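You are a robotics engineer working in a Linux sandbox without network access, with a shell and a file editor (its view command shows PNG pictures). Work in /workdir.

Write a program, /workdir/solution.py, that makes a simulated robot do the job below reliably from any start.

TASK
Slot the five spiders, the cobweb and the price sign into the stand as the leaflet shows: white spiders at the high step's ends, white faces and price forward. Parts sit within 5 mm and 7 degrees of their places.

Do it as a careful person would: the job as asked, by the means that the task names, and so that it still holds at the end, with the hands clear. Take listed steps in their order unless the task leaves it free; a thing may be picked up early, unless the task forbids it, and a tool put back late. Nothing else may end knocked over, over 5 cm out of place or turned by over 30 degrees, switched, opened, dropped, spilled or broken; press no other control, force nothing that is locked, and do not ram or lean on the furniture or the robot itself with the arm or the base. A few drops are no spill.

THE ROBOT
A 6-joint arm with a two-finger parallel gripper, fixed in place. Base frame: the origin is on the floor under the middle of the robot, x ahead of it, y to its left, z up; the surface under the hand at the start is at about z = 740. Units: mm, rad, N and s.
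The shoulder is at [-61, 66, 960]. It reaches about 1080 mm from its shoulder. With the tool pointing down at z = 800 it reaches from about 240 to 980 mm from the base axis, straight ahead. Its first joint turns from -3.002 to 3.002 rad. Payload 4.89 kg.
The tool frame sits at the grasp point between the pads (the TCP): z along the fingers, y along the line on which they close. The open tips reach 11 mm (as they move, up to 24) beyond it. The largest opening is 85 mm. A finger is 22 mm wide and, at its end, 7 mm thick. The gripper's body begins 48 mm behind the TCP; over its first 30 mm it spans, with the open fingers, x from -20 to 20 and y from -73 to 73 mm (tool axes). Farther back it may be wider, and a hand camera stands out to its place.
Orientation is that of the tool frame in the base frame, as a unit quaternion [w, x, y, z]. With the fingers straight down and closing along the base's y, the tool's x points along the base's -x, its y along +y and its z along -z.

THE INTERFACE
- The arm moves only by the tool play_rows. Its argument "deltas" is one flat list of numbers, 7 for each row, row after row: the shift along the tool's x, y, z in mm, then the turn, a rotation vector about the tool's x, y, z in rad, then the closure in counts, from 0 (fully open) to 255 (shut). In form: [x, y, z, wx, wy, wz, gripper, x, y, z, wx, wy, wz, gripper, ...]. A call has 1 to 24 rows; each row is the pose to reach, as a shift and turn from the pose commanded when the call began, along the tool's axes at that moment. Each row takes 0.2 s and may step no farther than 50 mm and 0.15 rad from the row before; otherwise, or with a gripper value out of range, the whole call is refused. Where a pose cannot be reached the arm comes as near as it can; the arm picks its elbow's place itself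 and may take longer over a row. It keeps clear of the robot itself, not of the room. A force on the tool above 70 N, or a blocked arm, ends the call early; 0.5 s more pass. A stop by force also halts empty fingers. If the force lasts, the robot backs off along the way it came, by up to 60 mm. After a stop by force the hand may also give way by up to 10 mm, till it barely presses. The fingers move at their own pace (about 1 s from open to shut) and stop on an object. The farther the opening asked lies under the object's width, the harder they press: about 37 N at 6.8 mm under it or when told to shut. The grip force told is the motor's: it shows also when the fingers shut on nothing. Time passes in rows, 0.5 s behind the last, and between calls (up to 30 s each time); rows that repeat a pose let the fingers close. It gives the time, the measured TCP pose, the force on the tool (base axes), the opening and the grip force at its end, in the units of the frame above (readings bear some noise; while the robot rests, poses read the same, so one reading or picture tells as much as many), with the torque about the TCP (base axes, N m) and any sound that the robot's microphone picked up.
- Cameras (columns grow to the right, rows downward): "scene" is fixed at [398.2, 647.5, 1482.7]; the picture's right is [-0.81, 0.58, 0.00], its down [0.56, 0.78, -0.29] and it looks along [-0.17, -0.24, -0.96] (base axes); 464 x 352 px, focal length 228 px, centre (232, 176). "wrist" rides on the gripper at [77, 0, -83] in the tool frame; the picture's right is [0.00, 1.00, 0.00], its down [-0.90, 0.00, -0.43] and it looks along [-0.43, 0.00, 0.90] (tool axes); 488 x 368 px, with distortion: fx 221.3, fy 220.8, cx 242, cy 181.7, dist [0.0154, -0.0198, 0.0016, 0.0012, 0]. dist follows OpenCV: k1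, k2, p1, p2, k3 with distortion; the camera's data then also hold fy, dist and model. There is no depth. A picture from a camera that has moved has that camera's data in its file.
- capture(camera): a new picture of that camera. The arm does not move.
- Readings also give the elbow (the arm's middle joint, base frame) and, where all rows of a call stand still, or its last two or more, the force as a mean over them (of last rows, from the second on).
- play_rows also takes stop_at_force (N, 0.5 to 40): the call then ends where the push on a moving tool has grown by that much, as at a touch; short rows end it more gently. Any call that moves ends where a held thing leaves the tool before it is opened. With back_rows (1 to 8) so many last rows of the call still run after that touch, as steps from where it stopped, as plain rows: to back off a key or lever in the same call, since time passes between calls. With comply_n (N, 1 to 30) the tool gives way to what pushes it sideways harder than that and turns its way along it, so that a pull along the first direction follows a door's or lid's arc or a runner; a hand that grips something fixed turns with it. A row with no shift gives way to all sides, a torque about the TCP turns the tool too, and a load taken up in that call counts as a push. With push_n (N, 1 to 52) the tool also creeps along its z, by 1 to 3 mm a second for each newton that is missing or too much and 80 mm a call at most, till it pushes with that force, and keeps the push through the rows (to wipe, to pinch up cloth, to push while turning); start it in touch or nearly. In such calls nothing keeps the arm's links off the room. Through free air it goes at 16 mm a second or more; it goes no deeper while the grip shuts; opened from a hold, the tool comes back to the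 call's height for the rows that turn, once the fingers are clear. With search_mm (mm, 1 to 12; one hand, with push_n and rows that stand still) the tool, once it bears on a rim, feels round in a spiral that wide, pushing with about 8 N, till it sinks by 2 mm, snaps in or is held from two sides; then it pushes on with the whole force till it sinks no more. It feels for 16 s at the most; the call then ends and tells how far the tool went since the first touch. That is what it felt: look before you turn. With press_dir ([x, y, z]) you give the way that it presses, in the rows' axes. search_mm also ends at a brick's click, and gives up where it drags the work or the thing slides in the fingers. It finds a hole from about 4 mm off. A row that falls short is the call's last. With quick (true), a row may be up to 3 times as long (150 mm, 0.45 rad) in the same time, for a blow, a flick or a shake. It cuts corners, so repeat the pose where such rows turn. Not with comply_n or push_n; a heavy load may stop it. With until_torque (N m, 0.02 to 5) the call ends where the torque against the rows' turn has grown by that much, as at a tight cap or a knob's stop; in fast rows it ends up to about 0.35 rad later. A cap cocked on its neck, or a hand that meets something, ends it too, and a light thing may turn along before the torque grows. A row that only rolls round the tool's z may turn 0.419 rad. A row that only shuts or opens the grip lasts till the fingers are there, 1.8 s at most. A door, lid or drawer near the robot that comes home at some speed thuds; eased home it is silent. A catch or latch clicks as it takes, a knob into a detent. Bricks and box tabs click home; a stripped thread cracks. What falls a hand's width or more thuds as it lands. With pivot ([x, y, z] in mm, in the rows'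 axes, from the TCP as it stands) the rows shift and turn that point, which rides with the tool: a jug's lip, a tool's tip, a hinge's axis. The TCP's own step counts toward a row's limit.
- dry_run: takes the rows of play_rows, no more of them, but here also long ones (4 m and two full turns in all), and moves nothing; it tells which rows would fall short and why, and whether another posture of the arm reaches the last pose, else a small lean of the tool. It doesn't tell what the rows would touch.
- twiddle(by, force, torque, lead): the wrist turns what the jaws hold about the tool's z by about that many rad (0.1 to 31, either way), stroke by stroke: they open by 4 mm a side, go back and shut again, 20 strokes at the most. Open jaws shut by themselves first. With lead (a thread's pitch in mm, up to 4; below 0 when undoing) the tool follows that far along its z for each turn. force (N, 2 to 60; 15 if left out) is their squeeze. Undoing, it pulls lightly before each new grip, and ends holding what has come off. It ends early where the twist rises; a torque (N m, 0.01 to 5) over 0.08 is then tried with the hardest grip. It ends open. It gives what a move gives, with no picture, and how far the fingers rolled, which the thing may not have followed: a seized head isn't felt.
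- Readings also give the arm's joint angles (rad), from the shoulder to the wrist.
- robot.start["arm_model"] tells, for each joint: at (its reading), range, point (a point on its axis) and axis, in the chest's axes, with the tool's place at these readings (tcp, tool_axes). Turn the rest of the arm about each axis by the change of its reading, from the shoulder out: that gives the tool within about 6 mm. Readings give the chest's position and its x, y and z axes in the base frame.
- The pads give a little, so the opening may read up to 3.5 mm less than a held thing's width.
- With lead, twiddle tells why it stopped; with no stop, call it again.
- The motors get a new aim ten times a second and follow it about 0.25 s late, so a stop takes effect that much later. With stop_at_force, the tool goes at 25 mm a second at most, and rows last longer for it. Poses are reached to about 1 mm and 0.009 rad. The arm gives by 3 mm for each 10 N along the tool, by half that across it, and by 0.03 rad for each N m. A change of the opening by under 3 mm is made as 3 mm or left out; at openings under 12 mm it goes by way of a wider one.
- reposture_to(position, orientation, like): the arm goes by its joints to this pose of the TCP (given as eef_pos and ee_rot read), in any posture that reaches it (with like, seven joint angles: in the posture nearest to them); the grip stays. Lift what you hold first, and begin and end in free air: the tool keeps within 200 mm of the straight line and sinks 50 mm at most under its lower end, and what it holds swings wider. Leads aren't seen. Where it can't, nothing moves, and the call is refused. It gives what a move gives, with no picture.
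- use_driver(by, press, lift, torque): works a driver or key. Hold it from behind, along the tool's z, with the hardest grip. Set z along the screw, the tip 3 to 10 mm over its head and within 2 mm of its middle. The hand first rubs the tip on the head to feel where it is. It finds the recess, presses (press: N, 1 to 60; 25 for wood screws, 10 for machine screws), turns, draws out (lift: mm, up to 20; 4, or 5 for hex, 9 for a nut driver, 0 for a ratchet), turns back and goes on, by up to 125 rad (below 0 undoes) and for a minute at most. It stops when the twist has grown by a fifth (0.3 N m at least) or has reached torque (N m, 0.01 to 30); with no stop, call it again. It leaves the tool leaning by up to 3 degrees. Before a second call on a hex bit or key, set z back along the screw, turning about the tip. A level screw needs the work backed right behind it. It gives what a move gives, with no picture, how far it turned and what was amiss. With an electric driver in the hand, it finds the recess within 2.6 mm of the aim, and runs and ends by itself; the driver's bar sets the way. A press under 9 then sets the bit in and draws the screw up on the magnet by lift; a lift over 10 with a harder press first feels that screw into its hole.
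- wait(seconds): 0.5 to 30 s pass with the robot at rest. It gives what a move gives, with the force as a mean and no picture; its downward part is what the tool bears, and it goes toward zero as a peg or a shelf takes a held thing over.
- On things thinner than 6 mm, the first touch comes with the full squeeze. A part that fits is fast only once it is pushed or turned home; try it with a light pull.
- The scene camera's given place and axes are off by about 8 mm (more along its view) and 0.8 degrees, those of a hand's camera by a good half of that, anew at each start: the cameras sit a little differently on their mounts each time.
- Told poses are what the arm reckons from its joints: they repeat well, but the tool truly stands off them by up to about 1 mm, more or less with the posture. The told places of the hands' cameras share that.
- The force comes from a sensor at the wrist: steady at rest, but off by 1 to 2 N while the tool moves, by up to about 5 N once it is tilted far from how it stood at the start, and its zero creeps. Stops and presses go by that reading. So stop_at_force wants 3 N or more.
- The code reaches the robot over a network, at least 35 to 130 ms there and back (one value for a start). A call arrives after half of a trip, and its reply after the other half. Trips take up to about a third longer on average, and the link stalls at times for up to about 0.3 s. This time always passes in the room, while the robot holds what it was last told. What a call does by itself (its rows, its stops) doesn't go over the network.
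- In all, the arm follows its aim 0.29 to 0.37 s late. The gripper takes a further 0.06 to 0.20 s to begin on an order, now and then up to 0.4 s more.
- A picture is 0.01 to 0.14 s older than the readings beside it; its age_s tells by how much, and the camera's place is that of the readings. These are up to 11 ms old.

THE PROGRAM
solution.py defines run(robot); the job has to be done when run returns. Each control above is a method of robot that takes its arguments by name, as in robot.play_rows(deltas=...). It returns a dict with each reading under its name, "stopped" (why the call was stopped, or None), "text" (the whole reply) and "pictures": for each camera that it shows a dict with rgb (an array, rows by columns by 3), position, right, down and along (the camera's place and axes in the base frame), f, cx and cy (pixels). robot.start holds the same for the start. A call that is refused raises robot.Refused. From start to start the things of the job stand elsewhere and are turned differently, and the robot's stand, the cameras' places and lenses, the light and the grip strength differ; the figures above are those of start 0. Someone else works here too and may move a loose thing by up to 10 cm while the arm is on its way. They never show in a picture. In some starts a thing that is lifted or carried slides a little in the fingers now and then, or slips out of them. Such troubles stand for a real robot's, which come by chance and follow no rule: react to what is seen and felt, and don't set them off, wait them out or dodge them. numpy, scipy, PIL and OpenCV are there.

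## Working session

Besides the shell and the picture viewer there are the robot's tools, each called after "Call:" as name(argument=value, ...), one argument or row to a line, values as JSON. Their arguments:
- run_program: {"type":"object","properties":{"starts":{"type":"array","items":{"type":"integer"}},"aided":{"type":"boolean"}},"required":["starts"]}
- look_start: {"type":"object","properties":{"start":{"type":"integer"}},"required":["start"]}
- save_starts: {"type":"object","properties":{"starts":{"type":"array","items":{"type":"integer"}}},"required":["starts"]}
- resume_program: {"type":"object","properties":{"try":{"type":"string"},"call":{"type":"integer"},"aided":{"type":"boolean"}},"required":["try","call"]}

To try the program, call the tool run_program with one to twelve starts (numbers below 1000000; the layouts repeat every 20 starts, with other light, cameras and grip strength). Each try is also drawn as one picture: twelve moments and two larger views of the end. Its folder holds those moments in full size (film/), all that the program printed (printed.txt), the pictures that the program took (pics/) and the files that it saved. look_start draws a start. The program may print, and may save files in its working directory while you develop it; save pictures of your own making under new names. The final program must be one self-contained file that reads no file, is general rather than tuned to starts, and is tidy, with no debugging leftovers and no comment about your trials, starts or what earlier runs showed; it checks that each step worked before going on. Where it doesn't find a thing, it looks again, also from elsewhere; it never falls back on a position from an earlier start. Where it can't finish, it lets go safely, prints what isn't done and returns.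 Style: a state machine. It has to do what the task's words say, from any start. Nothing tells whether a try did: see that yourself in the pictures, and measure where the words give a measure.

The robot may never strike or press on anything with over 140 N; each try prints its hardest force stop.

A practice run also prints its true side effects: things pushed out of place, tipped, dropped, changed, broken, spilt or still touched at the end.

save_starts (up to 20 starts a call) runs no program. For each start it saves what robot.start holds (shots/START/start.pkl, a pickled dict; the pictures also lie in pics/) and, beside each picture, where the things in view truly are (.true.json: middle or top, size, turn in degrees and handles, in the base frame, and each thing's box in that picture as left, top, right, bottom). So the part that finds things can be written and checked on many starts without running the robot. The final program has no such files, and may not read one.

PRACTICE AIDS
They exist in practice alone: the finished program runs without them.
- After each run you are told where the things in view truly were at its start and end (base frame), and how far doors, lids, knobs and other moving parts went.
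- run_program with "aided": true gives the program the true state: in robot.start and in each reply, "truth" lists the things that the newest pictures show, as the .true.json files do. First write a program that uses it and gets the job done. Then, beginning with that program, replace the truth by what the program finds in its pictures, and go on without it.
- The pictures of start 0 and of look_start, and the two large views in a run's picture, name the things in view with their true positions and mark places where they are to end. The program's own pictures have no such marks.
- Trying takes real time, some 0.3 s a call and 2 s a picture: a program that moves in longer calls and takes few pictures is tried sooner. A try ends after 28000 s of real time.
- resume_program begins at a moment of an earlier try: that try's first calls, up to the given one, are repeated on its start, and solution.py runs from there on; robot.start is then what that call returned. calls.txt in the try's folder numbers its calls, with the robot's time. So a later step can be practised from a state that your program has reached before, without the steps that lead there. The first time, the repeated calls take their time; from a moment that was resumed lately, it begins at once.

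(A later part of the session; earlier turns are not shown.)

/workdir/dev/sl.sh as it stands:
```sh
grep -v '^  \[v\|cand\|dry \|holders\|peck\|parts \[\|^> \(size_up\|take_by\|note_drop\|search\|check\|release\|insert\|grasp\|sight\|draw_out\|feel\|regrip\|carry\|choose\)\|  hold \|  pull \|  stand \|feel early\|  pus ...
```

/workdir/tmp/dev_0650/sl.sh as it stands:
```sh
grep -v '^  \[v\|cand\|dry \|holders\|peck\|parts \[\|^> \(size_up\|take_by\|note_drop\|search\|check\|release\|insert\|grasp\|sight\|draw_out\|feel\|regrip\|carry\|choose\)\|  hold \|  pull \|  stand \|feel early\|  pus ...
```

```bash
cd /workdir/dev; cat c_shapes.py; cat e_parts.py
```

```text
# ---------------------------------------------------------------- the things

STEPS = ((-70.0, -10.0, 19.0), (-10.0, 70.0, 64.0))     # front edge, back edge, height
HALF_LENGTH = 205.0
SLOTS = np.array([[0, 53.7, 64], [0, 13.7, 64], [-137.6, 13.7, 64], [137.6, 13.7, 64],
                  [-105, -42.2, 19], [105, -42.2, 19], [0, -42.2, 19]])
MARKS = SLOTS + [[-0.3, -0.1, 0], [0, 0, 0], [0.5, 0.1, 0], [0.4, 0.1, 0],      # where the slots look darkest
                 [-0.3, 0, 0], [0, 0.1, 0], [-0.1, -0.1, 0]]
SLOT_LENGTHS = np.array([37.0] * 6 + [24.5])
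SLOT_DEPTH = 9.8
RAIL_DEPTH = 8.0
RAIL_FLOOR = 13.0       # how high above the table a cut-out stands on its board


class Shape:
    """A flat cut-out, drawn from the right half of its outline and of its holes.

    stroke is how wide its solid parts mostly are. But for its tab it looks the same when turned
    about the height hub by a whole turn over sides. waist is a width and its height, where it
    can be pinched by its edges, with the tool at any of the tilts (in degrees).
    """

    GRAIN = 4           # cells per mm
    LEFT, BOTTOM = -80, -10

    def __init__(self, half_outline, holes, stroke, hub, sides, waist, tilts):
        self.stroke, self.hub, self.waist, self.tilts = stroke, hub, waist, tilts
        self.alike = [shift(z=hub) @ turn(Y * 2 * np.pi * side / sides) @ shift(z=-hub) for side in range(sides)]
        half = np.reshape(half_outline, (-1, 2)).astype(float)
        self.outline = np.vstack([half, half[::-1] * [-1, 1]])
        self.height, self.crown = half[:, 1].max(), half[-1, 1]
        self.mask = np.zeros((190 * self.GRAIN, 160 * self.GRAIN + 1), np.uint8)
        self.fill(self.outline, 1)
        for hole in holes:
            for side in (1, -1):
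                self.fill(np.reshape(hole, (-1, 2)) * [side, 1], 0)

    def fill(self, polygon, value):
        corners = np.round((polygon - [self.LEFT, self.BOTTOM]) * self.GRAIN).astype(np.int32)
        cv2.fillPoly(self.mask, [corners], value)

    @lru_cache(maxsize=None)
    def template(self, across, up, blur, bottom=12):
        """Points on and round the face, from bottom up, and how much of the face each shows."""
        cover = cv2.GaussianBlur(np.float32(self.mask), (0, 0), blur * self.GRAIN / 2,
                                 sigmaY=blur * self.GRAIN)
        away = cv2.distanceTransform(1 - self.mask, cv2.DIST_L2, 3) / self.GRAIN
        x, z = np.meshgrid(np.arange(-(75 // across) * across, 76, across), np.arange(bottom, 175, up))
        cells = np.int32((z - self.BOTTOM) * self.GRAIN), np.int32((x - self.LEFT) * self.GRAIN)
        near = away[cells] < 8
        return np.stack([x, 0 * x - 1.5, z], -1)[near], cover[cells][near]

    @lru_cache(maxsize=None)
    def rim(self, spacing):
        """Evenly spaced points along the outline."""
        loop = np.vstack([self.outline, self.outline[:1]])
        way = np.r_[0, np.cumsum(np.linalg.norm(np.diff(loop, axis=0), axis=1))]
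        stops = np.arange(0, way[-1], spacing)
        return np.column_stack([np.interp(stops, way, loop[:, 0]), 0 * stops, np.interp(stops, way, loop[:, 1])])


def web_holes():
    """The cobweb's openings: four rings of them between eight spokes."""
    holes = []
    for angle in np.arange(-2, 3) * np.pi / 4:
        out, side = np.array([np.cos(angle), np.sin(angle)]), np.array([-np.sin(angle), np.cos(angle)])
        for inner, outer in ((4, 15), (18, 31), (34, 47), (50, 63.5)):
            holes.append([[0, 98.5] + out * r + side * sign * (r * np.tan(np.pi / 8) - 1.6)
                          for r, sign in ((inner, 1), (outer, 1), (outer, -1), (inner, -1))])
    return holes


SPIDER = Shape(
    [17.7, 0, 17.7, 9.5, 22, 9.5, 30, 26, 33, 29, 37, 30.7, 42, 31, 48, 29.5, 53, 26, 57, 21.5,
     60, 20.3, 62.5, 22, 63, 25, 61, 29, 55, 35, 48, 38.5, 42, 39.5, 33, 38, 33, 46, 38, 49,
     45, 50, 52, 48.5, 57, 44.5, 60, 42, 63, 43, 64, 46, 62, 50.5, 56, 56, 47, 58.5, 39, 58,
     31, 55, 30, 63, 38, 68.5, 45, 70, 51, 68.5, 56, 65, 59, 64.3, 61.5, 66.5, 61.5, 70, 57, 75,
     51, 78, 45, 78.7, 36, 76.5, 26, 69.3, 20, 75.5, 23, 82, 28, 87, 34, 89, 39, 87.7, 42, 87.7,
     45, 90, 45, 93, 41, 96.5, 34, 98, 27, 96, 20, 90, 15, 83, 12.5, 78.5, 6, 79.5, 0, 80],
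    [[2, 55, 5, 63, 13, 66, 20, 63, 24, 55, 21, 48, 15, 44, 13.5, 50, 9, 52.5, 4, 49],
     [0, 21.5, 9, 23, 16, 28, 19.5, 36.5, 0, 34]],
    stroke=30, hub=50, sides=1, waist=(66, 42.8), tilts=(45, 37, 53, 30, 60, -60, 120, -120, -135))
COBWEB = Shape([17.7, 0, 17.7, 9.8, 20, 10, 12, 19, 27.5, 32, 66.5, 71, 66.5, 126, 27.5, 165],
               web_holes(), stroke=8, hub=98.5, sides=8, waist=(40, 4),
               tilts=(60, -60, 72, -72, 90, -90, 105, -105, 120, -120, -135))
SIGN = Shape([11.5, 0, 11.5, 9, 23, 9, 27.2, 10.8, 29, 15, 29, 51, 27.2, 55.2, 23, 57], [],
             stroke=60, hub=33, sides=2, waist=(58, 35),
             tilts=(45, 37, 53, 30, 60, -60, 72, -72, 90, -90, 120, -120, -135))
SHAPES = {"cobweb": COBWEB, "brown spider": SPIDER, "white spider": SPIDER, "price sign": SIGN}


# ---------------------------------------------------------------- finding the cut-outs

LIKE_ENOUGH = {"cobweb": 0.45, "brown spider": 0.55, "white spider": 0.55, "price sign": 0.7}
SURE = {"cobweb": 0.42, "brown spider": 0.6, "white spider": 0.6, "price sign": 0.8}
FOUND = {"cobweb": 0.48, "brown spider": 0.58, "white spider": 0.58, "price sign": 0.65}    # after a fall


def face_layer(view, kind):
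    """The picture as one number that is high on this kind's face."""
    red, _, blue = np.moveaxis(view.rgb, -1, 0)
    return blue if kind == "white spider" else red - blue


def likeness(values, cover):
    values, cover = values - values.mean(), cover - cover.mean()
    return values @ cover / (np.linalg.norm(cover) * np.sqrt(values @ values + 9 * len(values)))


def face_value(view, layer, kind, pose):
    """A layer's usual value on the face of a cut-out at pose."""
    points, cover = SHAPES[kind].template(2, 2, 1.5)
    return np.median(view.sample(layer, apply(pose, points[cover > 0.85 * cover.max()])))


def telling_layer(view, kind, pose):
    """The mix of a picture's colours that best tells the face at pose from what is round it."""
    tints = view.red / 0.12, view.blue / 0.15, np.log(view.light) / 0.7
    unlike = sum((tint - face_value(view, tint, kind, pose)) ** 2 for tint in tints)
    layers = np.array([100 / (1 + unlike), *np.moveaxis(view.rgb, -1, 0)], np.float32)
    points, cover = SHAPES[kind].template(2, 2, 1.5)
    values = np.array([view.sample(layer, apply(pose, points)) for layer in layers])
    spread = np.cov(values, cover)
    mix = np.linalg.solve(spread[:4, :4] + 20 * np.eye(4), spread[:4, 4])
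    return np.tensordot(mix / (np.linalg.norm(mix) + 1e-9), layers, 1)


def face_tints(views, kind, pose):
    """How red and how blue the face at pose is, in the picture that faces it best."""
    view = min(views, key=lambda view: apply(inv(pose), view.pose[:3, 3])[1])
    return (face_value(view, layer, kind, pose) for layer in (view.red, view.blue))


def right_colour(views, kind, pose):
    red, blue = face_tints(views, kind, pose)
    return {"cobweb": blue < -0.08 and red < 0.45, "white spider": abs(blue) < 0.3 and red < 0.15,
            "brown spider": blue < -0.3 and 0.15 < red < 0.6, "price sign": blue < -0.5 and red < 0.3}[kind]


def agreement(sights, kind, pose, blur):
    """How well a cut-out at pose fits these sights, each a view and a layer of its picture."""
    points, cover = SHAPES[kind].template(2, 2, blur, 12 if pose[2, 2] > 0.97 else -6)     # rails hide the tab
    points = apply(pose, points)
    eyes = np.array([view.pose[:3, 3] for view, _ in sights]) - points.mean(0)
    facing = np.maximum(-eyes @ pose[:3, 1] / np.linalg.norm(eyes, axis=1), 0.2)
    return np.average([likeness(view.sample(layer, points), cover) for view, layer in sights], weights=facing)


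def fit_part(sights, kind, pose, free, level=0.0):
    """Shifts and turns a cut-out, about these of its six axes at a level, till it fits the sights."""
    scale, pivot = np.array([1, 1, 1, 0.015, 0.015, 0.015]), shift(z=level)
    for blur in (3.0, 1.5):
        soft = [(view, cv2.GaussianBlur(layer, (0, 0), blur / 3)) for view, layer in sights]

        def moved(values):
            six = np.zeros(6)
            six[list(free)] = values
            return pose @ pivot @ shift(*six[:3]) @ turn((six * scale)[3:]) @ inv(pivot)

        def cost(values):
            return 2e-4 * values @ values - agreement(soft, kind, moved(values), blur)

        simplex = np.vstack([np.zeros(len(free)), np.eye(len(free)) * blur / 2])
        best = minimize(cost, simplex[0], method="Nelder-Mead",
                        options={"initial_simplex": simplex, "xatol": 0.03, "fatol": 1e-3})
        pose = moved(best.x)
    return pose, -best.fun


def refit_part(views, kind, pose, free, level=0.0):
    """Fits a cut-out that is already near pose by the colour that its face has there."""
    for _ in range(2):
        pose, score = fit_part([(view, telling_layer(view, kind, pose)) for view in views], kind, pose, free, level)
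    return pose, score


def rail_yaw(view, pose):
    """Which way the empty rails run, round a cut-out that stands alone on its board."""
    x, y = np.meshgrid(np.arange(-34, 35, 2.0), np.arange(-40, 140, 0.4))
    grid, layer = np.stack([x, y, 0 * x + RAIL_DEPTH], -1), np.log(view.rgb[..., 2])
    yaws = yaw_of(pose) + rad(np.arange(-4, 4, 0.1))
    edges = [np.diff(view.sample(layer, apply(upright(*pose[:3, 3], yaw), grid)), axis=0) for yaw in yaws]
    sharpness = (np.clip(edges, -0.15, 0.15).mean(2) ** 2).sum(1)
    return yaws[uniform_filter1d(sharpness, 5).argmax()]


def fit_groove(view, mouth):
    """Corrects the pose of empty rails' mouth by their dark groove and front. None if these do not show."""
    xs, ys = np.arange(-70, 70.1, 2.0), np.arange(-40, 40.1, 0.25)
    grid = np.stack([*np.meshgrid(xs, ys, indexing="ij"), np.zeros((len(xs), len(ys)))], -1)
    layer, best = np.log(view.rgb.mean(2)), (0.42, None)
    for twist in rad(np.arange(-8, 8.1, 0.5)):
        pose = mouth @ turn(Z * twist)
        light = uniform_filter1d(view.sample(layer, apply(pose, grid)), 8, axis=1)
        far, near, front = (np.roll(light, round(-4 * y), 1) for y in (4, -4, -9.5))
        match = np.tanh(np.minimum(far, near) - light) + 0.4 * np.tanh(2 * (near - front))
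        match = uniform_filter1d(match, 39, axis=0, mode="constant")[:, 42:-42]
        i, j = np.unravel_index(match.argmax(), match.shape)
        best = max(best, (match[i, j], pose @ shift(xs[i], ys[j + 42])), key=RANK)
    trace('  groove', round(best[0], 2), np.zeros(6) if best[1] is None else six(inv(mouth) @ best[1]))  #D
    return best[1]


def scan_parts(view, kind, middle, reach, lean=0.0, roll=0.0, cell=2.5):
    """Slides a cut-out on its edge, leant back and rolled aside by so much, over a square round middle.

    Gives the best poses.
    """
    points, cover = SHAPES[kind].template(5, 5 if kind == "cobweb" else 7, 3.0)
    leant = turn(X * -lean) @ turn(Y * roll)
    leant[2, 3] = -apply(leant, SHAPES[kind].outline[:, [0, 0, 1]] * [1, 0, 1])[:, 2].min()
    points = apply(leant, points)
    points[:, 2] = points[:, 2].round()
    cover = (cover - cover.mean()) / np.linalg.norm(cover - cover.mean())
    count, border = 2 * int(reach / cell), int(np.hypot(*points.T[:2]).max() / cell) + 2
    line = (np.arange(count + 2 * border) - count / 2 - border) * cell
    ground = np.stack([*np.meshgrid(line, line, indexing="ij"), np.zeros((len(line),) * 2)], -1) + middle
    layer = cv2.GaussianBlur(face_layer(view, kind), (0, 0), 0.8)
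    levels = {z: view.sample(layer, ground + Z * z) for z in set(points[:, 2])}
    squares = {z: level * level for z, level in levels.items()}
    ground = ground[border:-border, border:-border]
    to_eye = view.pose[:3, 3] - ground
    best, best_yaw = np.zeros((2, count, count))
    for yaw in rad(np.arange(0, 360, 4)):
        facing = -to_eye @ (turn(Z * yaw) @ leant)[:3, 1] > (0.15 + 0.6 * lean) * to_eye[..., 2]
        if facing.mean() < 0.05:
            continue
        total, square, match = np.zeros((3, count, count), np.float32)
        steps = np.round(apply(turn(Z * yaw), points)[:, :2] / cell).astype(int) + border
        for (i, j), z, weight in zip(steps, points[:, 2], cover):
            window = np.s_[i:i + count, j:j + count]
            total += levels[z][window]
            square += squares[z][window]
            match += weight * levels[z][window]
        score = facing * match / np.sqrt(np.abs(square - total ** 2 / len(cover)) + 25 * len(cover))
        best_yaw[score > best] = yaw
        best = np.maximum(best, score)
    peaks = np.argwhere((best == cv2.dilate(best, np.ones((11, 11)))) & (best > 0.25))
    peaks = sorted(map(tuple, peaks), key=lambda peak: -best[peak])[:8]
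    return [upright(*ground[peak], best_yaw[peak]) @ leant for peak in peaks]


def find_parts(view, middle, reach, kinds):
    """The standing cut-outs that a picture shows round middle: score, kind and pose of each."""
    found = []
    for kind in kinds:
        for guess in scan_parts(view, kind, middle, reach):
            pose, score = fit_part([(view, face_layer(view, kind))], kind, guess, (0, 1, 5))
            if score > LIKE_ENOUGH[kind] and right_colour([view], kind, pose):
                found.append((score, kind, pose))
    return found


def lying(toward, tilt, spin):
    """A cut-out laid on its back, spun round, and tilted about a level axis."""
    return turn(turn(Z * toward)[:3, 0] * tilt) @ turn(Z * spin) @ turn(X * -np.pi / 2)


def scan_fallen(view, layer, shape, middle, reach, cell=3.0):
    """Slides a cut-out, turned and tilted every way, over a square round middle.

    Gives the best poses of its middle, with the face that shows as its front.
    """
    line = np.arange(-reach - 90, reach + 90, cell)
    x, y = np.meshgrid(line, line)
    image = view.sample(layer, np.stack([x, y, 0 * x], -1) + middle)
    image += 6 * (-1) ** np.indices(image.shape).sum(0)     # keeps plain ground from matching
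    mask = cv2.GaussianBlur(np.float32(shape.mask), (0, 0), 1.5 * shape.GRAIN)
    centre = np.array([-shape.LEFT, shape.height / 2 - shape.BOTTOM]) * shape.GRAIN
    ray = (middle - view.pose[:3, 3]) / (middle - view.pose[:3, 3])[2]
    found = []
    spins = rad(np.arange(0, 360 / len(shape.alike), 12))
    for tilt, count, base in ((0, 1, 0), (0, 1, 20), (0, 1, 64), (12, 6, 5), (27, 8, 5), (45, 10, 10), (62, 12, 10)):
        above = view.pose[2, 3] - middle[2]
        scale = above / (above - base - np.sin(rad(tilt)) * shape.height / 2) / cell
        for toward, spin in product(np.arange(count) * 2 * np.pi / count, spins):
            lie = lying(toward, rad(tilt), spin)
            flat = (lie[:2, [0, 2]] - np.outer(ray[:2], lie[2, [0, 2]])) * scale
            half = np.int32(np.abs((shape.outline - [0, shape.height / 2]) @ flat.T).max(0) + 3)
            warp = np.column_stack([flat / shape.GRAIN, half - flat @ centre / shape.GRAIN])
            scores = cv2.matchTemplate(image, cv2.warpAffine(mask, warp, 2 * half + 1), cv2.TM_CCOEFF_NORMED)
            _, score, _, corner = cv2.minMaxLoc(scores)
            if abs(np.linalg.det(flat / scale)) > 0.4:
                found.append((score, shift(*middle + np.r_[line[corner + half], 0]) @ lie))
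    poses = []
    for _, pose in sorted(found, key=RANK, reverse=True)[:150]:
        if all(np.abs(pose - other)[:3].dot([1, 1, 1, 0.03]).max() > 0.9 for other in poses):
            poses.append(pose)
    return poses[:12]


def strokes(views, shape):
    """Sights that show only what is no wider than a cut-out's strokes: by tint, then by brightness."""
    brush = np.ones((shape.stroke + 1,) * 2)
    for face in ("brown spider", "white spider"):
        layers = [cv2.morphologyEx(face_layer(view, face), cv2.MORPH_TOPHAT, brush) for view in views]
        yield [(view, cv2.GaussianBlur(layer, (0, 0), 1.0)) for view, layer in zip(views, layers)]


def lying_guesses(views, kind, middle, reach):
    """Score, sights and pose of each way that a cut-out may lie round middle."""
    shape = SHAPES[kind]
    for sights in strokes(views, shape):
        for view, layer in sights:
            for pose in scan_fallen(view, layer, shape, middle, reach):
                ray = (pose - view.pose)[:3, 3] / (pose - view.pose)[2, 3]
                poses = [shift(*ray * height) @ pose @ shift(z=-shape.height / 2) for height in range(0, 115, 6)]
                scores = [agreement(sights, kind, pose, 3.0) for pose in poses]
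                yield max(scores), sights, poses[np.argmax(scores)]


def leaning_guesses(views, kind, middle, reach):
    """Score, sights and pose of each way that a cut-out may lean steeply round middle."""
    sights = [(view, cv2.GaussianBlur(face_layer(view, kind), (0, 0), 1.0)) for view in views]
    ways = [*product(range(8, 57, 4), [0]), *product((0, 16), (-45, -30, -15, 15, 30, 45))]
    for view, (lean, roll) in product(views, rad(ways)):
        for pose in scan_parts(view, kind, middle + Z * RAIL_FLOOR, reach / 2, lean, roll)[:3]:
            yield agreement(sights, kind, pose, 3.0), sights, pose


def crossings(layer):
    """The two pixels of a picture where the most bright lines cross."""
    arms = []
    for angle in rad(np.arange(0, 360, 5)):
        brush = np.zeros((41, 41), np.float32)
        u, v = np.int32(np.round(20 + np.outer([np.cos(angle), np.sin(angle)], np.arange(4, 20, 0.5))))
        np.add.at(brush, (v, u), 1 / len(u))
        arms.append(cv2.filter2D(layer, -1, brush))
    lines = np.minimum(arms[:36], arms[36:])
    ridges = lines - (np.roll(lines, 3, 0) + np.roll(lines, -3, 0)) / 2
    ridges *= lines == maximum_filter1d(lines, 5, axis=0, mode="wrap")
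    score = np.sort(ridges, axis=0)[-4:-1].sum(0)
    v, u = np.nonzero(score == cv2.dilate(score, np.ones((25, 25))))
    return np.column_stack([u, v])[np.argsort(-score[v, u])[:2]]


def web_guesses(views, table):
    """Score, sights and pose of each way that the cobweb may lie or lean, wherever its hub shows."""
    points, cover = COBWEB.template(5, 5, 2.5)
    inner = np.linalg.norm(points - Z * COBWEB.hub, axis=1) < 56
    points, cover = points[inner] - Z * COBWEB.hub, cover[inner] - cover[inner].mean()
    lies = [lying(toward, tilt, spin) for tilt, spin in rad([*product(range(0, 91, 10), np.arange(0, 45, 7.5))])
            for toward in np.linspace(0, 2 * np.pi, int(36 * np.sin(tilt)) + 1, endpoint=False)]
    turned = np.array([apply(lie, points) for lie in lies])
    for view, layer in chain(*strokes(views, COBWEB)):
        for pixel in crossings(layer):
            hubs = np.vstack([view.on_level(pixel, table + height) for height in range(2, 120, 14)])
            values = np.array([view.sample(layer, turned + hub) for hub in hubs])
            scores = values @ cover / np.linalg.norm(cover) / np.sqrt(len(cover) * (values.var(-1) + 9))
            hub, lie = np.unravel_index(scores.argmax(), scores.shape)
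            yield scores.max(), [(view, layer)], shift(*hubs[hub]) @ lies[lie] @ shift(z=-COBWEB.hub)


def refit_fallen(views, kind, pose):
    """Fits a fallen cut-out that is already near pose, whichever way its tab points."""
    sights = [(view, telling_layer(view, kind, pose)) for view in views]
    pose = max((pose @ alike for alike in SHAPES[kind].alike), key=lambda pose: agreement(sights, kind, pose, 3.0))
    return refit_part(views, kind, pose, range(6), SHAPES[kind].hub)


def find_fallen(views, kind, middle, reach, others):
    """Score and pose of a cut-out lying or leaning round middle, other than those at known poses."""
    shape, best = SHAPES[kind], (0.0, None)

    def possible(pose):
        red, blue = face_tints(views, kind, pose)
        apart = all(np.linalg.norm(apply(pose - other, Z * shape.hub)) > 15 for other in others)
        return apart and red < 0.55 and blue < 0.2      # neither orange cloth nor the stand

    scans = [scan(views, kind, middle, reach) for scan in (lying_guesses, leaning_guesses)]
    for guesses in [web_guesses(views, middle[2])] if shape is COBWEB else scans:
        ranked = sorted(guesses, key=RANK, reverse=True)
        for _, sights, pose in islice((guess for guess in ranked if possible(guess[2])), 8):
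            pose, _ = fit_part(sights, kind, pose, range(6), shape.hub)
            pose, score = refit_fallen([view for view, _ in sights], kind, pose)
            trace('    cand', round(_, 2), round(score, 2), apply(pose, Z * shape.hub), np.degrees(np.arccos(-pose[2, 1])).round())  #D
            if score > best[0] and possible(pose):
                best = score, pose
            if best[0] > 0.8:
                return best
    return best


def measure_held(view, shape, pose, reach):
    """How far a held cut-out, seen edge-on over purple, lies off a pose, along its x.

    It shows as a dark band, and the band's end tells. None if no clear end is within reach.
    """
    eye = apply(inv(pose), view.pose[:3, 3])
    side = -np.sign((pose[:3, 0] @ view.pose[:3, 1]))       # the picture's top is at this side

    def bearings(points):
        return np.arctan2(side * (points[:, 0] - eye[0]), eye[2] - points[:, 2])

    rim = shape.rim(0.25)
    end = rim[bearings(rim).argmax()]
    distance = np.hypot(*(end - eye)[::2])
    angles = bearings(rim).max() + np.arange(-reach, reach, 0.2) / distance
    ys = np.arange(-10, 10.1, 0.2)
    fan = np.column_stack([eye[0] + side * distance * np.sin(angles), 0 * angles,
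                           eye[2] - distance * np.cos(angles)])
    points = apply(pose, fan[:, None] + ys[:, None] * Y)
    blue, purple = view.sample(view.rgb[..., 2], points), view.sample(view.purple, points)
    dark = np.clip(1 - blue / np.maximum(grey_closing(blue, (1, 45), mode="nearest"), 1), 0, 1)
    column = len(ys) // 2
    along = dark[:, column - 4:column + 5].mean(1)
    last = np.cumsum(along - 0.3).argmax()
    if not 30 <= last < len(along) - 20:
        return None
    core = blue[last - 15:last + 15, column - 4:column + 5].mean(1)
    inside, outside = core[:5].mean(), core[-5:].mean()
    if inside > 0.6 * outside or purple[last + 14, column] < 0.5:
        return None
    angle = np.interp(last - 15.5 + ((outside - core) / (outside - inside)).sum(), range(len(angles)), angles)
    return side * (side * (eye[0] - rim[:, 0]) + np.tan(angle) * (eye[2] - rim[:, 2])).min()
```

```bash
cd /workdir; W=170 sh dev/sl.sh 054_start205 | tail -40; echo ------; W=170 sh dev/sl.sh 054_start208 | tail -50
```

```text
 FELL 0.0 False [([421.0, -453.0, 1.0], -21.0, 0)]
 no route []
 no route []
 no route []
 FELL 0.72 (([629.48, 605.08, 785.7 ]), ([73.5 , 22.54])) [([421.0, -453.0, 1.0], -21.0, 0)]
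 no route []
 no route []
 close 0.67 [-13.43 0.51 -3.99 -4.73 -5.17 -5.8 ] tilt [67.65 23.92] middle [615.39 614.01 785.06]
> pinch 6 t 1625.6 call 869
 rooms [ 2. 2. 2. 2. 2. 2. 0. 0. -22. -22. -71. -49. -127.]
 down [ 0.32 0.34 0.01 0.16 -0.08 0.05] [-90. -60. 0.] [-2.3 1.8 -1.3]
 pinched 0.0 22.0 [-1.1 2.2 -1.6]
 no route []
 no route []
 FELL 0.73 (([644.36, 615.87, 784.17]), ([80.12, 14.07])) [([421.0, -453.0, 1.0], -21.0, 0)]
 no route []
 no route []
 no route []
 no route []
 no route []
 close 0.75 [-3.42 1.93 -1.17 4.02 2.05 -6.82] tilt [82.82 13.11] middle [646.16 617.9 783.4 ]
> pinch 6 t 1678.6 call 894
 rooms [ 2. 2. 2. 2. -6. 2. -33. -4. -73. -73. -216. -216. -245.]
 down [ -2.91 -22.2 8.26 -0.72 2.24 0.09] [90. 37. 0.] [-0.1 -1.4 1.2]
 pinched 0.0 23.9 [0.8 0. 0.3]
 no route []
 no route []
 FELL 0.75 (([662.42, 635.8 , 780.89]), ([77.91, 14.07])) [([421.0, -453.0, 1.0], -21.0, 0)]
 no route []
 no route []
 no route []
 no route []
 no route [([ 656.35, 664.93, 1020.08])]
 close 0.73 [-7.82 4.81 -4.92 5.14 5.8 -9.19] tilt [81.51 14.07] middle [667.06 639.4 776.08]
> pinch 6 t 1722.1 call 916
 rooms [ 2. 2. 2. 2. -10. 4. -37. -16. -79. -79. -238. -238. -269.]
 lays [-22, -22, -22, -22]
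 !! clock: 1745.7 | eef_pos: [638.2, 682.6, 856.9] | ee_rot: [0.387, 0.466, 0.796, -0.001] | wrist_force: [-1.3, -0.8, 1.3] | torque: [0.03, 0.21, -0.13] | finger_gap: 65
TROUBLE pinch stopped in row 19: the force on the tool passed its limit at 71 N (the readings are from after the stop); the commanded pose is now the measured one
> give_up 6 t 1745.7 call 931
------
> find_stand None t 0.0 call 0
> calibrate_camera None t 5.3 call 5
cal 5 28 0.19 [3.1489598855949894, 4.184523976651871, -5.003463968732538, -0.0012951278964025217, 3.8161723720284543e-05, 0.0006468288879678814, 407.6662488434838, 555.41
> survey None t 39.0 call 26
 chose cobweb [246.69 813.35] [ 0. 41.7 64. ] [ 0. 0. 98.] [-0. -0. 0.] roll [ 1.87 -0.48 -0.48]
DROP cobweb carry 129.5 moved [ 3.75 -4.48 108.05]
 FELL 0.87 (([354.05, 747.69, 784.74]), ([43.45, 70.94])) [([354.0, 749.0, 785.0], -156.0, 44)]
 close 0.86 [-0.39 -0.15 -0.15 0.18 -0.08 0.2 ] tilt [43.7 70.75] middle [354.12 748.04 785.29]
 by faces 33 [ -0. -45. 0.]
 TOP FAILED [ 0.02 -0.1 -2.6 0.03 -0.07 0.02] [1.1 0.3 1. ]
 close 0.85 [ 0.09 0.05 -0.04 -0.07 -0.03 -0.1 ] tilt [43.58 70.79] middle [354.2 748.04 785.14]
 by faces 33 [ -0. -45. 0.]
TROUBLE draw_out too many tries to free the cut-out from its rails
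> back_off 0 t 306.8 call 159
 no route [([ 397.68, 598.67, 1033.46]), ([ 397.68, 598.67, 1013.46])]
TROUBLE carry the stand is out of reach
> give_up 0 t 308.6 call 161
```

```bash
cd /workdir; cp -r dev tmp/dev_0800 2>/dev/null; rm -f tmp/dev_0800/cases.pkl; cd runs; ls -d 054*; sed -n '/by faces/,$p' 054_start208/log.txt | cut -c1-200 | head -70; echo; grep -n "DROP\|FELL\|close" 054_start205/log.txt | cut -c1-200 | head -40
```

```text
054_start200
054_start201
054_start202
054_start203
054_start205
054_start206
054_start207
054_start208
054_start209
054_start210
  by faces 33 [ -0. -45.   0.]
  TOP FAILED [ 0.02 -0.1  -2.6   0.03 -0.07  0.02] [1.1 0.3 1. ]
> size_up 0 t 217.0 call 102
  [v020]
  [v021]
  [v022]
  close 0.85 [ 0.09  0.05 -0.04 -0.07 -0.03 -0.1 ] tilt [43.58 70.79] middle [354.2  748.04 785.14]
> take_by_faces 0 t 240.4 call 115
  by faces 33 [ -0. -45.   0.]
  hold 3.1 22.2 [-0.    0.26  0.   -0.02  0.   -0.12] [ 1.14  0.47 -0.7 ]
> draw_out 0 t 258.5 call 123
  pull -4.4 -0.04
> draw_out 0 t 263.9 call 127
  pull -4.0 -0.12
> draw_out 0 t 269.2 call 131
  pull -4.2 -0.14
> draw_out 0 t 274.6 call 135
  pull -4.7 -0.06
> draw_out 0 t 279.9 call 139
  pull -4.5 -0.09
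> draw_out 0 t 285.3 call 143
  pull -4.5 -0.14
> draw_out 0 t 290.6 call 147
  pull -4.6 -0.16
> draw_out 0 t 296.0 call 151
  pull -4.5 -0.11
> draw_out 0 t 301.4 call 155
  pull -4.6 -0.05
> draw_out 0 t 306.8 call 159
TROUBLE draw_out too many tries to free the cut-out from its rails
> back_off 0 t 306.8 call 159
> carry 0 t 308.6 call 161
  no route [array([ 397.68,  598.67, 1033.46]), array([ 397.68,  598.67, 1013.46])]
TROUBLE carry the stand is out of reach
> give_up 0 t 308.6 call 161

161:DROP brown spider carry 462.4 moved [-11.51  -0.24 194.59]
170:  FELL 0.97 (array([448.91, 253.49, 762.62]), array([ 0.09, 89.93])) [([449.0, 253.0, 763.0], -25.0, 0)] from [436.91 201.29 790.65]
175:  close 0.97 [ 0.13  0.52  0.11  0.55 -0.02  0.03] tilt [ 0.63 89.38] middle [449.06 253.54 762.57]
203:DROP price sign carry 625.0 moved [-56.06 161.32 282.  ]
225:  FELL 0.56 (array([351.  , 379.  , 767.57]), array([98.78, 22.63])) [([421.0, -453.0, 1.0], -21.0, 0)] from [345.41 325.47 773.65]
254:  FELL 0.55 (array([410.96, 355.46, 781.41]), array([88.54,  2.53])) [([421.0, -453.0, 1.0], -21.0, 0)] from [345.41 325.47 773.65]
274:  FELL 0.62 (array([321.34, 277.3 , 795.14]), array([80.49, 10.88])) [([421.0, -453.0, 1.0], -21.0, 0)] from [345.41 325.47 773.65]
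294:  FELL 0.65 (array([272.52, 375.1 , 785.59]), array([96.7 , 14.07])) [([421.0, -453.0, 1.0], -21.0, 0)] from [345.41 325.47 773.65]
299:  close 0.61 [ 1.14 -2.03 -7.39 -2.94 -1.25 -1.48] tilt [94.16 14.07] middle [271.28 373.35 778.43]
320:  FELL 0.59 (array([276.87, 375.84, 775.34]), array([82.31, 14.07])) [([421.0, -453.0, 1.0], -21.0, 0)] from [272.81 376.15 789.96]
341:  FELL 0.54 (array([353.22, 268.  , 754.83]), array([28.89, 95.79])) [([421.0, -453.0, 1.0], -21.0, 0)] from [272.81 376.15 789.96]
456:  FELL 0.59 (array([276.47, 375.47, 775.09]), array([81.41, 14.07])) [([421.0, -453.0, 1.0], -21.0, 0)] from [272.81 376.15 789.96]
477:  FELL 0.54 (array([354.02, 268.64, 756.66]), array([28.27, 97.03])) [([421.0, -453.0, 1.0], -21.0, 0)] from [272.81 376.15 789.96]
516:  FELL 0.62 (array([139.04, 108.82, 789.87]), array([28.06, 63.69])) [([421.0, -453.0, 1.0], -21.0, 0)] from [272.81 376.15 789.96]
616:  FELL 0.0 False [([421.0, -453.0, 1.0], -21.0, 0)] from [272.81 376.15 789.96]
636:  FELL 0.6 (array([378.76, 350.08, 776.91]), array([88.26,  4.12])) [([421.0, -453.0, 1.0], -21.0, 0)] from [272.81 376.15 789.96]
656:  FELL 0.7 (array([476.58, 682.91, 762.28]), array([69.86, 20.2 ])) [([421.0, -453.0, 1.0], -21.0, 0)] from [272.81 376.15 789.96]
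661:  close 0.72 [ 2.46  1.38 -0.96 -0.44 -3.51 -5.11] tilt [69.51 20.81] middle [477.92 683.31 760.73]
687:  FELL 0.81 (array([447.95, 779.54, 768.51]), array([91.17,  7.52])) [([421.0, -453.0, 1.0], -21.0, 0)] from [478.91 684.56 764.93]
695:  close 0.83 [11.   -3.83 -2.26 -2.42 -4.63 -2.63] tilt [89.23 12.08] middle [455.43 773.99 767.23]
707:  FELL 0.0 False [([421.0, -453.0, 1.0], -21.0, 0)] from [454.59 774.42 771.63]
728:  FELL 0.7 (array([505.03, 720.72, 763.96]), array([72.29, 17.75])) [([421.0, -453.0, 1.0], -21.0, 0)] from [454.59 774.42 771.63]
733:  close 0.79 [-0.04 14.49 -1.33 19.02  2.35  2.21] tilt [91.39  4.11] middle [508.83 722.66 759.57]
763:  FELL 0.64 (array([502.3 , 723.67, 767.09]), array([ 71. , 141.3])) [([421.0, -453.0, 1.0], -21.0, 0)] from [445.33 658.73 764.06]
784:  FELL 0.66 (array([623.24, 492.85, 729.43]), array([21.04, 98.34])) [([421.0, -453.0, 1.0], -21.0, 0)] from [445.33 658.73 764.06]
789:  close 0.47 [   0.41    1.89   86.78    1.29 -179.06    4.08] tilt [22.95 78.91] middle [600.86 473.76 724.57]
802:  FELL 0.7 (array([649.06, 641.73, 723.02]), array([45.38, 47.75])) [([421.0, -453.0, 1.0], -21.0, 0)] from [619.83 489.99 728.78]
810:  close 0 [ 0.  0. -0. -0. -0.  0.] tilt [45.38 47.75] middle [649.06 641.73 723.02]
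815:  FELL 0.0 False [([421.0, -453.0, 1.0], -21.0, 0)] from [648.   644.89 726.04]
836:  FELL 0.72 (array([629.48, 605.08, 785.7 ]), array([73.5 , 22.54])) [([421.0, -453.0, 1.0], -21.0, 0)] from [648.   644.89 726.04]
841:  close 0.67 [-13.43   0.51  -3.99  -4.73  -5.17  -5.8 ] tilt [67.65 23.92] middle [615.39 614.01 785.06]
871:  FELL 0.73 (array([644.36, 615.87, 784.17]), array([80.12, 14.07])) [([421.0, -453.0, 1.0], -21.0, 0)] from [616.77 615.2  789.17]
879:  close 0.75 [-3.42  1.93 -1.17  4.02  2.05 -6.82] tilt [82.82 13.11] middle [646.16 617.9  783.4 ]
907:  FELL 0.75 (array([662.42, 635.8 , 780.89]), array([77.91, 14.07])) [([421.0, -453.0, 1.0], -21.0, 0)] from [645.78 616.96 787.78]
915:  close 0.73 [-7.82  4.81 -4.92  5.14  5.8  -9.19] tilt [81.51 14.07] middle [667.06 639.4  776.08]
```

```bash
cd /workdir; cat dev/dbg.py dev/e_drop2.py; cat tmp/show.py; ls runs/054_start208 | head -80; sed -n 108,135p runs/054_start208/calls.txt | cut -c1-220
```

```text
import pickle
_log = []
_n = [0]
def trace(*a):
    if not _log: _log.append(open('log.txt', 'w'))
    np.set_printoptions(suppress=True, precision=2, linewidth=200, legacy='1.25')
    _log[0].write(' '.join(str(x) for x in a) + '\n'); _log[0].flush()
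def six(r): return np.r_[r[:3, 3], np.degrees(Rotation.from_matrix(r[:3, :3]).as_rotvec())]
_T = {}
def picture(self):
    self.follow([self.pose])
    r = self.robot.capture(camera="wrist"); _T['pic'] = r['pictures']['wrist']; _T['truth'] = r.get('truth')
    return _T['pic']
Arm.picture = picture
def keep(job, view):
    _n[0] += 1
    d = dict(pic=_T['pic'], truth=_T['truth'], mount=job.mount, stand=job.stand, tool=job.arm.pose, grip=job.grip, slot=job.slot, placed=dict(job.placed), kind=job.part and job.part.kind, part=job.part and job.part.pose, holding=job.arm.holding, loose=[(p.kind, p.pose) for p in job.loose])
    pickle.dump(d, open('v%03d.pkl' % _n[0], 'wb')); trace('  [v%03d]' % _n[0])
_KIND = {'brown display spider': 'brown spider', 'white display spider': 'white spider', 'cobweb cutout': 'cobweb', 'price sign': 'price sign'}
def truth(job, kind, pose, fresh=False):
    c = [t for t in _T.get('truth') or [] if _KIND.get(t['name']) == kind]
    if not c: return ''
    mid = pose @ shift(z=SHAPES[kind].height / 2 + 0.5)
    t = min(c, key=lambda t: np.linalg.norm(t['centre'] - mid[:3, 3]))
    return 'T %s yaw %.1f tilt %s h %s' % (apply(inv(mid), t['centre']).round(1), np.degrees(wrap(rad(t['yaw']) - yaw_of(pose))), t['tilt'], t['foot_top_z'][1] - t['foot_top_z'][0])


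import base64
def snap(job, state):
    d = {k: v for k, v in job.__dict__.items() if k not in ('robot', 'arm')}
    def plain(v):
        if isinstance(v, Part): return ('PART', id(v), dict((k, x) for k, x in v.__dict__.items() if k != 'shape'))
        if isinstance(v, list): return [plain(x) for x in v]
        return v
    d = {k: plain(v) for k, v in d.items()}
    pickle.dump((d, state.__name__, job.arm.jaws), open('s%03d.pkl' % _calls[0], 'wb'))
    trace('>', state.__name__, job.slot, 't', job.arm.reading['clock'], 'call', _calls[0])
_calls = [0]
class _Counting:
    def __init__(self, robot): self.r = robot
    def __getattr__(self, name):
        v = getattr(self.r, name)
        if name in ('play_rows', 'dry_run', 'capture', 'wait', 'reposture_to'):
            def f(**k):
                _calls[0] += 1
                return v(**k)
            return f
        return v
_RESUME = None
def run(robot):
    job = Job(_Counting(robot))
    if _RESUME:
        _calls[0] = _RESUME[0]
        d, name, job.arm.jaws = pickle.loads(base64.b64decode(_RESUME[1]))
        made = {}
        def live(v):
            if isinstance(v, tuple) and len(v) == 3 and isinstance(v[0], str) and v[0] == 'PART':
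                if v[1] not in made:
                    made[v[1]] = Part(v[2]['kind'], v[2]['pose']); made[v[1]].__dict__.update(v[2])
                return made[v[1]]
            if isinstance(v, list): return [live(x) for x in v]
            return v
        job.arm.shut = job.arm.jaws == SHUT
        job.__dict__.update({k: live(v) for k, v in d.items()})
        job.visits = Counter(job.visits)
        job.arm.reading = robot.wait(seconds=0.5) if 'eef_pos' not in robot.start else robot.start
        _T['state'] = getattr(job, name); job.run()
    else:
        job.run()

PATIENCE = 1
_INJECT = dict(seed=0, far=0.45, n=2, again=0.35)
_carry, _travel = Job.carry, Job.travel
def _rng(self):
    if 'rng' not in _T: _T['rng'] = np.random.default_rng([int(abs(v) * 10) for v in self.stand[:2, 3]] + [_INJECT['seed'], _calls[0]])
    return _T['rng']
def _drop(self, path, rng, far):
    up = sum(np.linalg.norm((p - path[0])[:2, 3]) < 1 for p in path)
    n = int(rng.uniform(up + 1, len(path) - 2)) if rng.random() < far else int(rng.uniform(min(4, up), up + 2))
    self.arm.follow(path[:max(n, 1)])
    self.arm.move(shift(*rng.normal(0, 2.5, 2)) @ self.arm.pose @ turn(rng.normal(0, 0.03, 3)))
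    self.arm.set_jaws(jaws_for(min(85, self.arm.reading['finger_gap'] + 16))); self.arm.follow([self.arm.pose] * 3)
    raise Dropped('injected')
def carry(self):
    rng = _rng(self)
    if 'plan' not in self.__dict__: self.plan = [int(s) for s in rng.permutation(7)[:_INJECT['n']]]
    if self.slot in self.plan:
        self.plan.remove(self.slot)
        _drop(self, self.route(self.rest() @ shift(z=100) @ self.grip), rng, _INJECT['far'])
    return _carry(self)
Job.carry = carry
def travel(self, *goals):
    if self.fallen is not None and self.arm.holding and self.arm.reading['finger_gap'] > 20 and _rng(self).random() < _INJECT['again']:
        path = self.route(goals[0])
        if path: _drop(self, path, _rng(self), 0.7)
    return _travel(self, *goals)
Job.travel = travel
_todo = Job.todo
Job.todo = lambda self: [] if self.__dict__.get('plan') == [] and self.slot in self.placed and not self.waiting else _todo(self)
import sys,pickle,cv2,numpy as np
def load(f): return pickle.load(open(f,'rb'))
def mont(files,out,scale=2,cols=2):
    ims=[]
    for f in files:
        im=load(f)['pic']['rgb'][:,:,::-1] if f.endswith('pkl') else cv2.imread(f)
        im=cv2.resize(im,None,fx=scale,fy=scale,interpolation=cv2.INTER_CUBIC); cv2.putText(im,f.split('/')[-1],(5,20),0,0.6,(0,255,255),1); ims.append(im)
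    H=max(i.shape[0] for i in ims); W=max(i.shape[1] for i in ims)
    ims=[cv2.copyMakeBorder(i,0,H-i.shape[0],0,W-i.shape[1],0) for i in ims]
    while len(ims)%cols: ims.append(np.zeros_like(ims[0]))
    cv2.imwrite(out,np.vstack([np.hstack(ims[i:i+cols]) for i in range(0,len(ims),cols)]))
if __name__=='__main__': mont(sys.argv[4:],sys.argv[1],float(sys.argv[2]),int(sys.argv[3]))
calls.txt
film
film.png
log.txt
pics
printed.txt
s000.pkl
s005.pkl
s026.pkl
s046.pkl
s049.pkl
s053.pkl
s057.pkl
s059.pkl
s064.pkl
s068.pkl
s081.pkl
s094.pkl
s102.pkl
s115.pkl
s123.pkl
s127.pkl
s131.pkl
s135.pkl
s139.pkl
s143.pkl
s147.pkl
s151.pkl
s155.pkl
s159.pkl
s161.pkl
solution.py
v001.pkl
v002.pkl
v003.pkl
v004.pkl
v005.pkl
v006.pkl
v007.pkl
v008.pkl
v009.pkl
v010.pkl
v011.pkl
v012.pkl
v013.pkl
v014.pkl
v015.pkl
v016.pkl
v017.pkl
v018.pkl
v019.pkl
v020.pkl
v021.pkl
v022.pkl
108 228.2 s play_rows
109 229.1 s play_rows
110 229.2 s capture
111 230.2 s dry_run
112 234.9 s play_rows
113 239.5 s play_rows
114 240.4 s play_rows
115 240.5 s capture
116 242.1 s dry_run
117 242.7 s dry_run
118 243.4 s dry_run
119 248.4 s play_rows
120 252.3 s play_rows
121 255.8 s play_rows
122 257.2 s play_rows
123 258.5 s play_rows
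124 260.1 s play_rows
125 261.4 s play_rows
126 262.9 s play_rows
127 263.9 s play_rows
128 265.4 s play_rows
129 266.8 s play_rows
130 268.3 s play_rows
131 269.2 s play_rows
132 270.8 s play_rows
133 272.1 s play_rows
134 273.6 s play_rows
135 274.6 s play_rows
```

```bash
cd /workdir/runs/054_start208; python /workdir/tmp/show.py /workdir/tmp/a.png 1.4 3 v020.pkl v021.pkl v022.pkl; ls film pics | head -60; cat printed.txt
```

```text
film:
00_0s.png
01_13s.png
02_38s.png
03_60s.png
04_79s.png
05_96s.png
06_124s.png
07_157s.png
08_195s.png
09_235s.png
10_292s.png
11_333s.png

pics:
000_scene.json
000_scene.png
000_wrist.json
000_wrist.png
001_scene.json
001_scene.png
006_wrist.json
006_wrist.png
012_wrist.json
012_wrist.png
017_wrist.json
017_wrist.png
022_wrist.json
022_wrist.png
027_wrist.json
027_wrist.png
032_wrist.json
032_wrist.png
037_wrist.json
037_wrist.png
043_wrist.json
043_wrist.png
049_wrist.json
049_wrist.png
055_wrist.json
055_wrist.png
061_wrist.json
061_wrist.png
070_wrist.json
070_wrist.png
088_wrist.json
088_wrist.png
092_wrist.json
092_wrist.png
097_wrist.json
097_wrist.png
103_wrist.json
103_wrist.png
108_wrist.json
108_wrist.png
113_wrist.json
113_wrist.png
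119_wrist.json
119_wrist.png
133_wrist.json
carry: injected
draw_out: too many tries to free the cut-out from its rails
carry: the stand is out of reach
Not done: no cobweb is in slot 1.
Not done: no brown spider is in slot 2.
Not done: no white spider is in slot 3.
Not done: no white spider is in slot 4.
Not done: no brown spider is in slot 5.
Not done: no brown spider is in slot 6.
Not done: no price sign is in slot 7.
```

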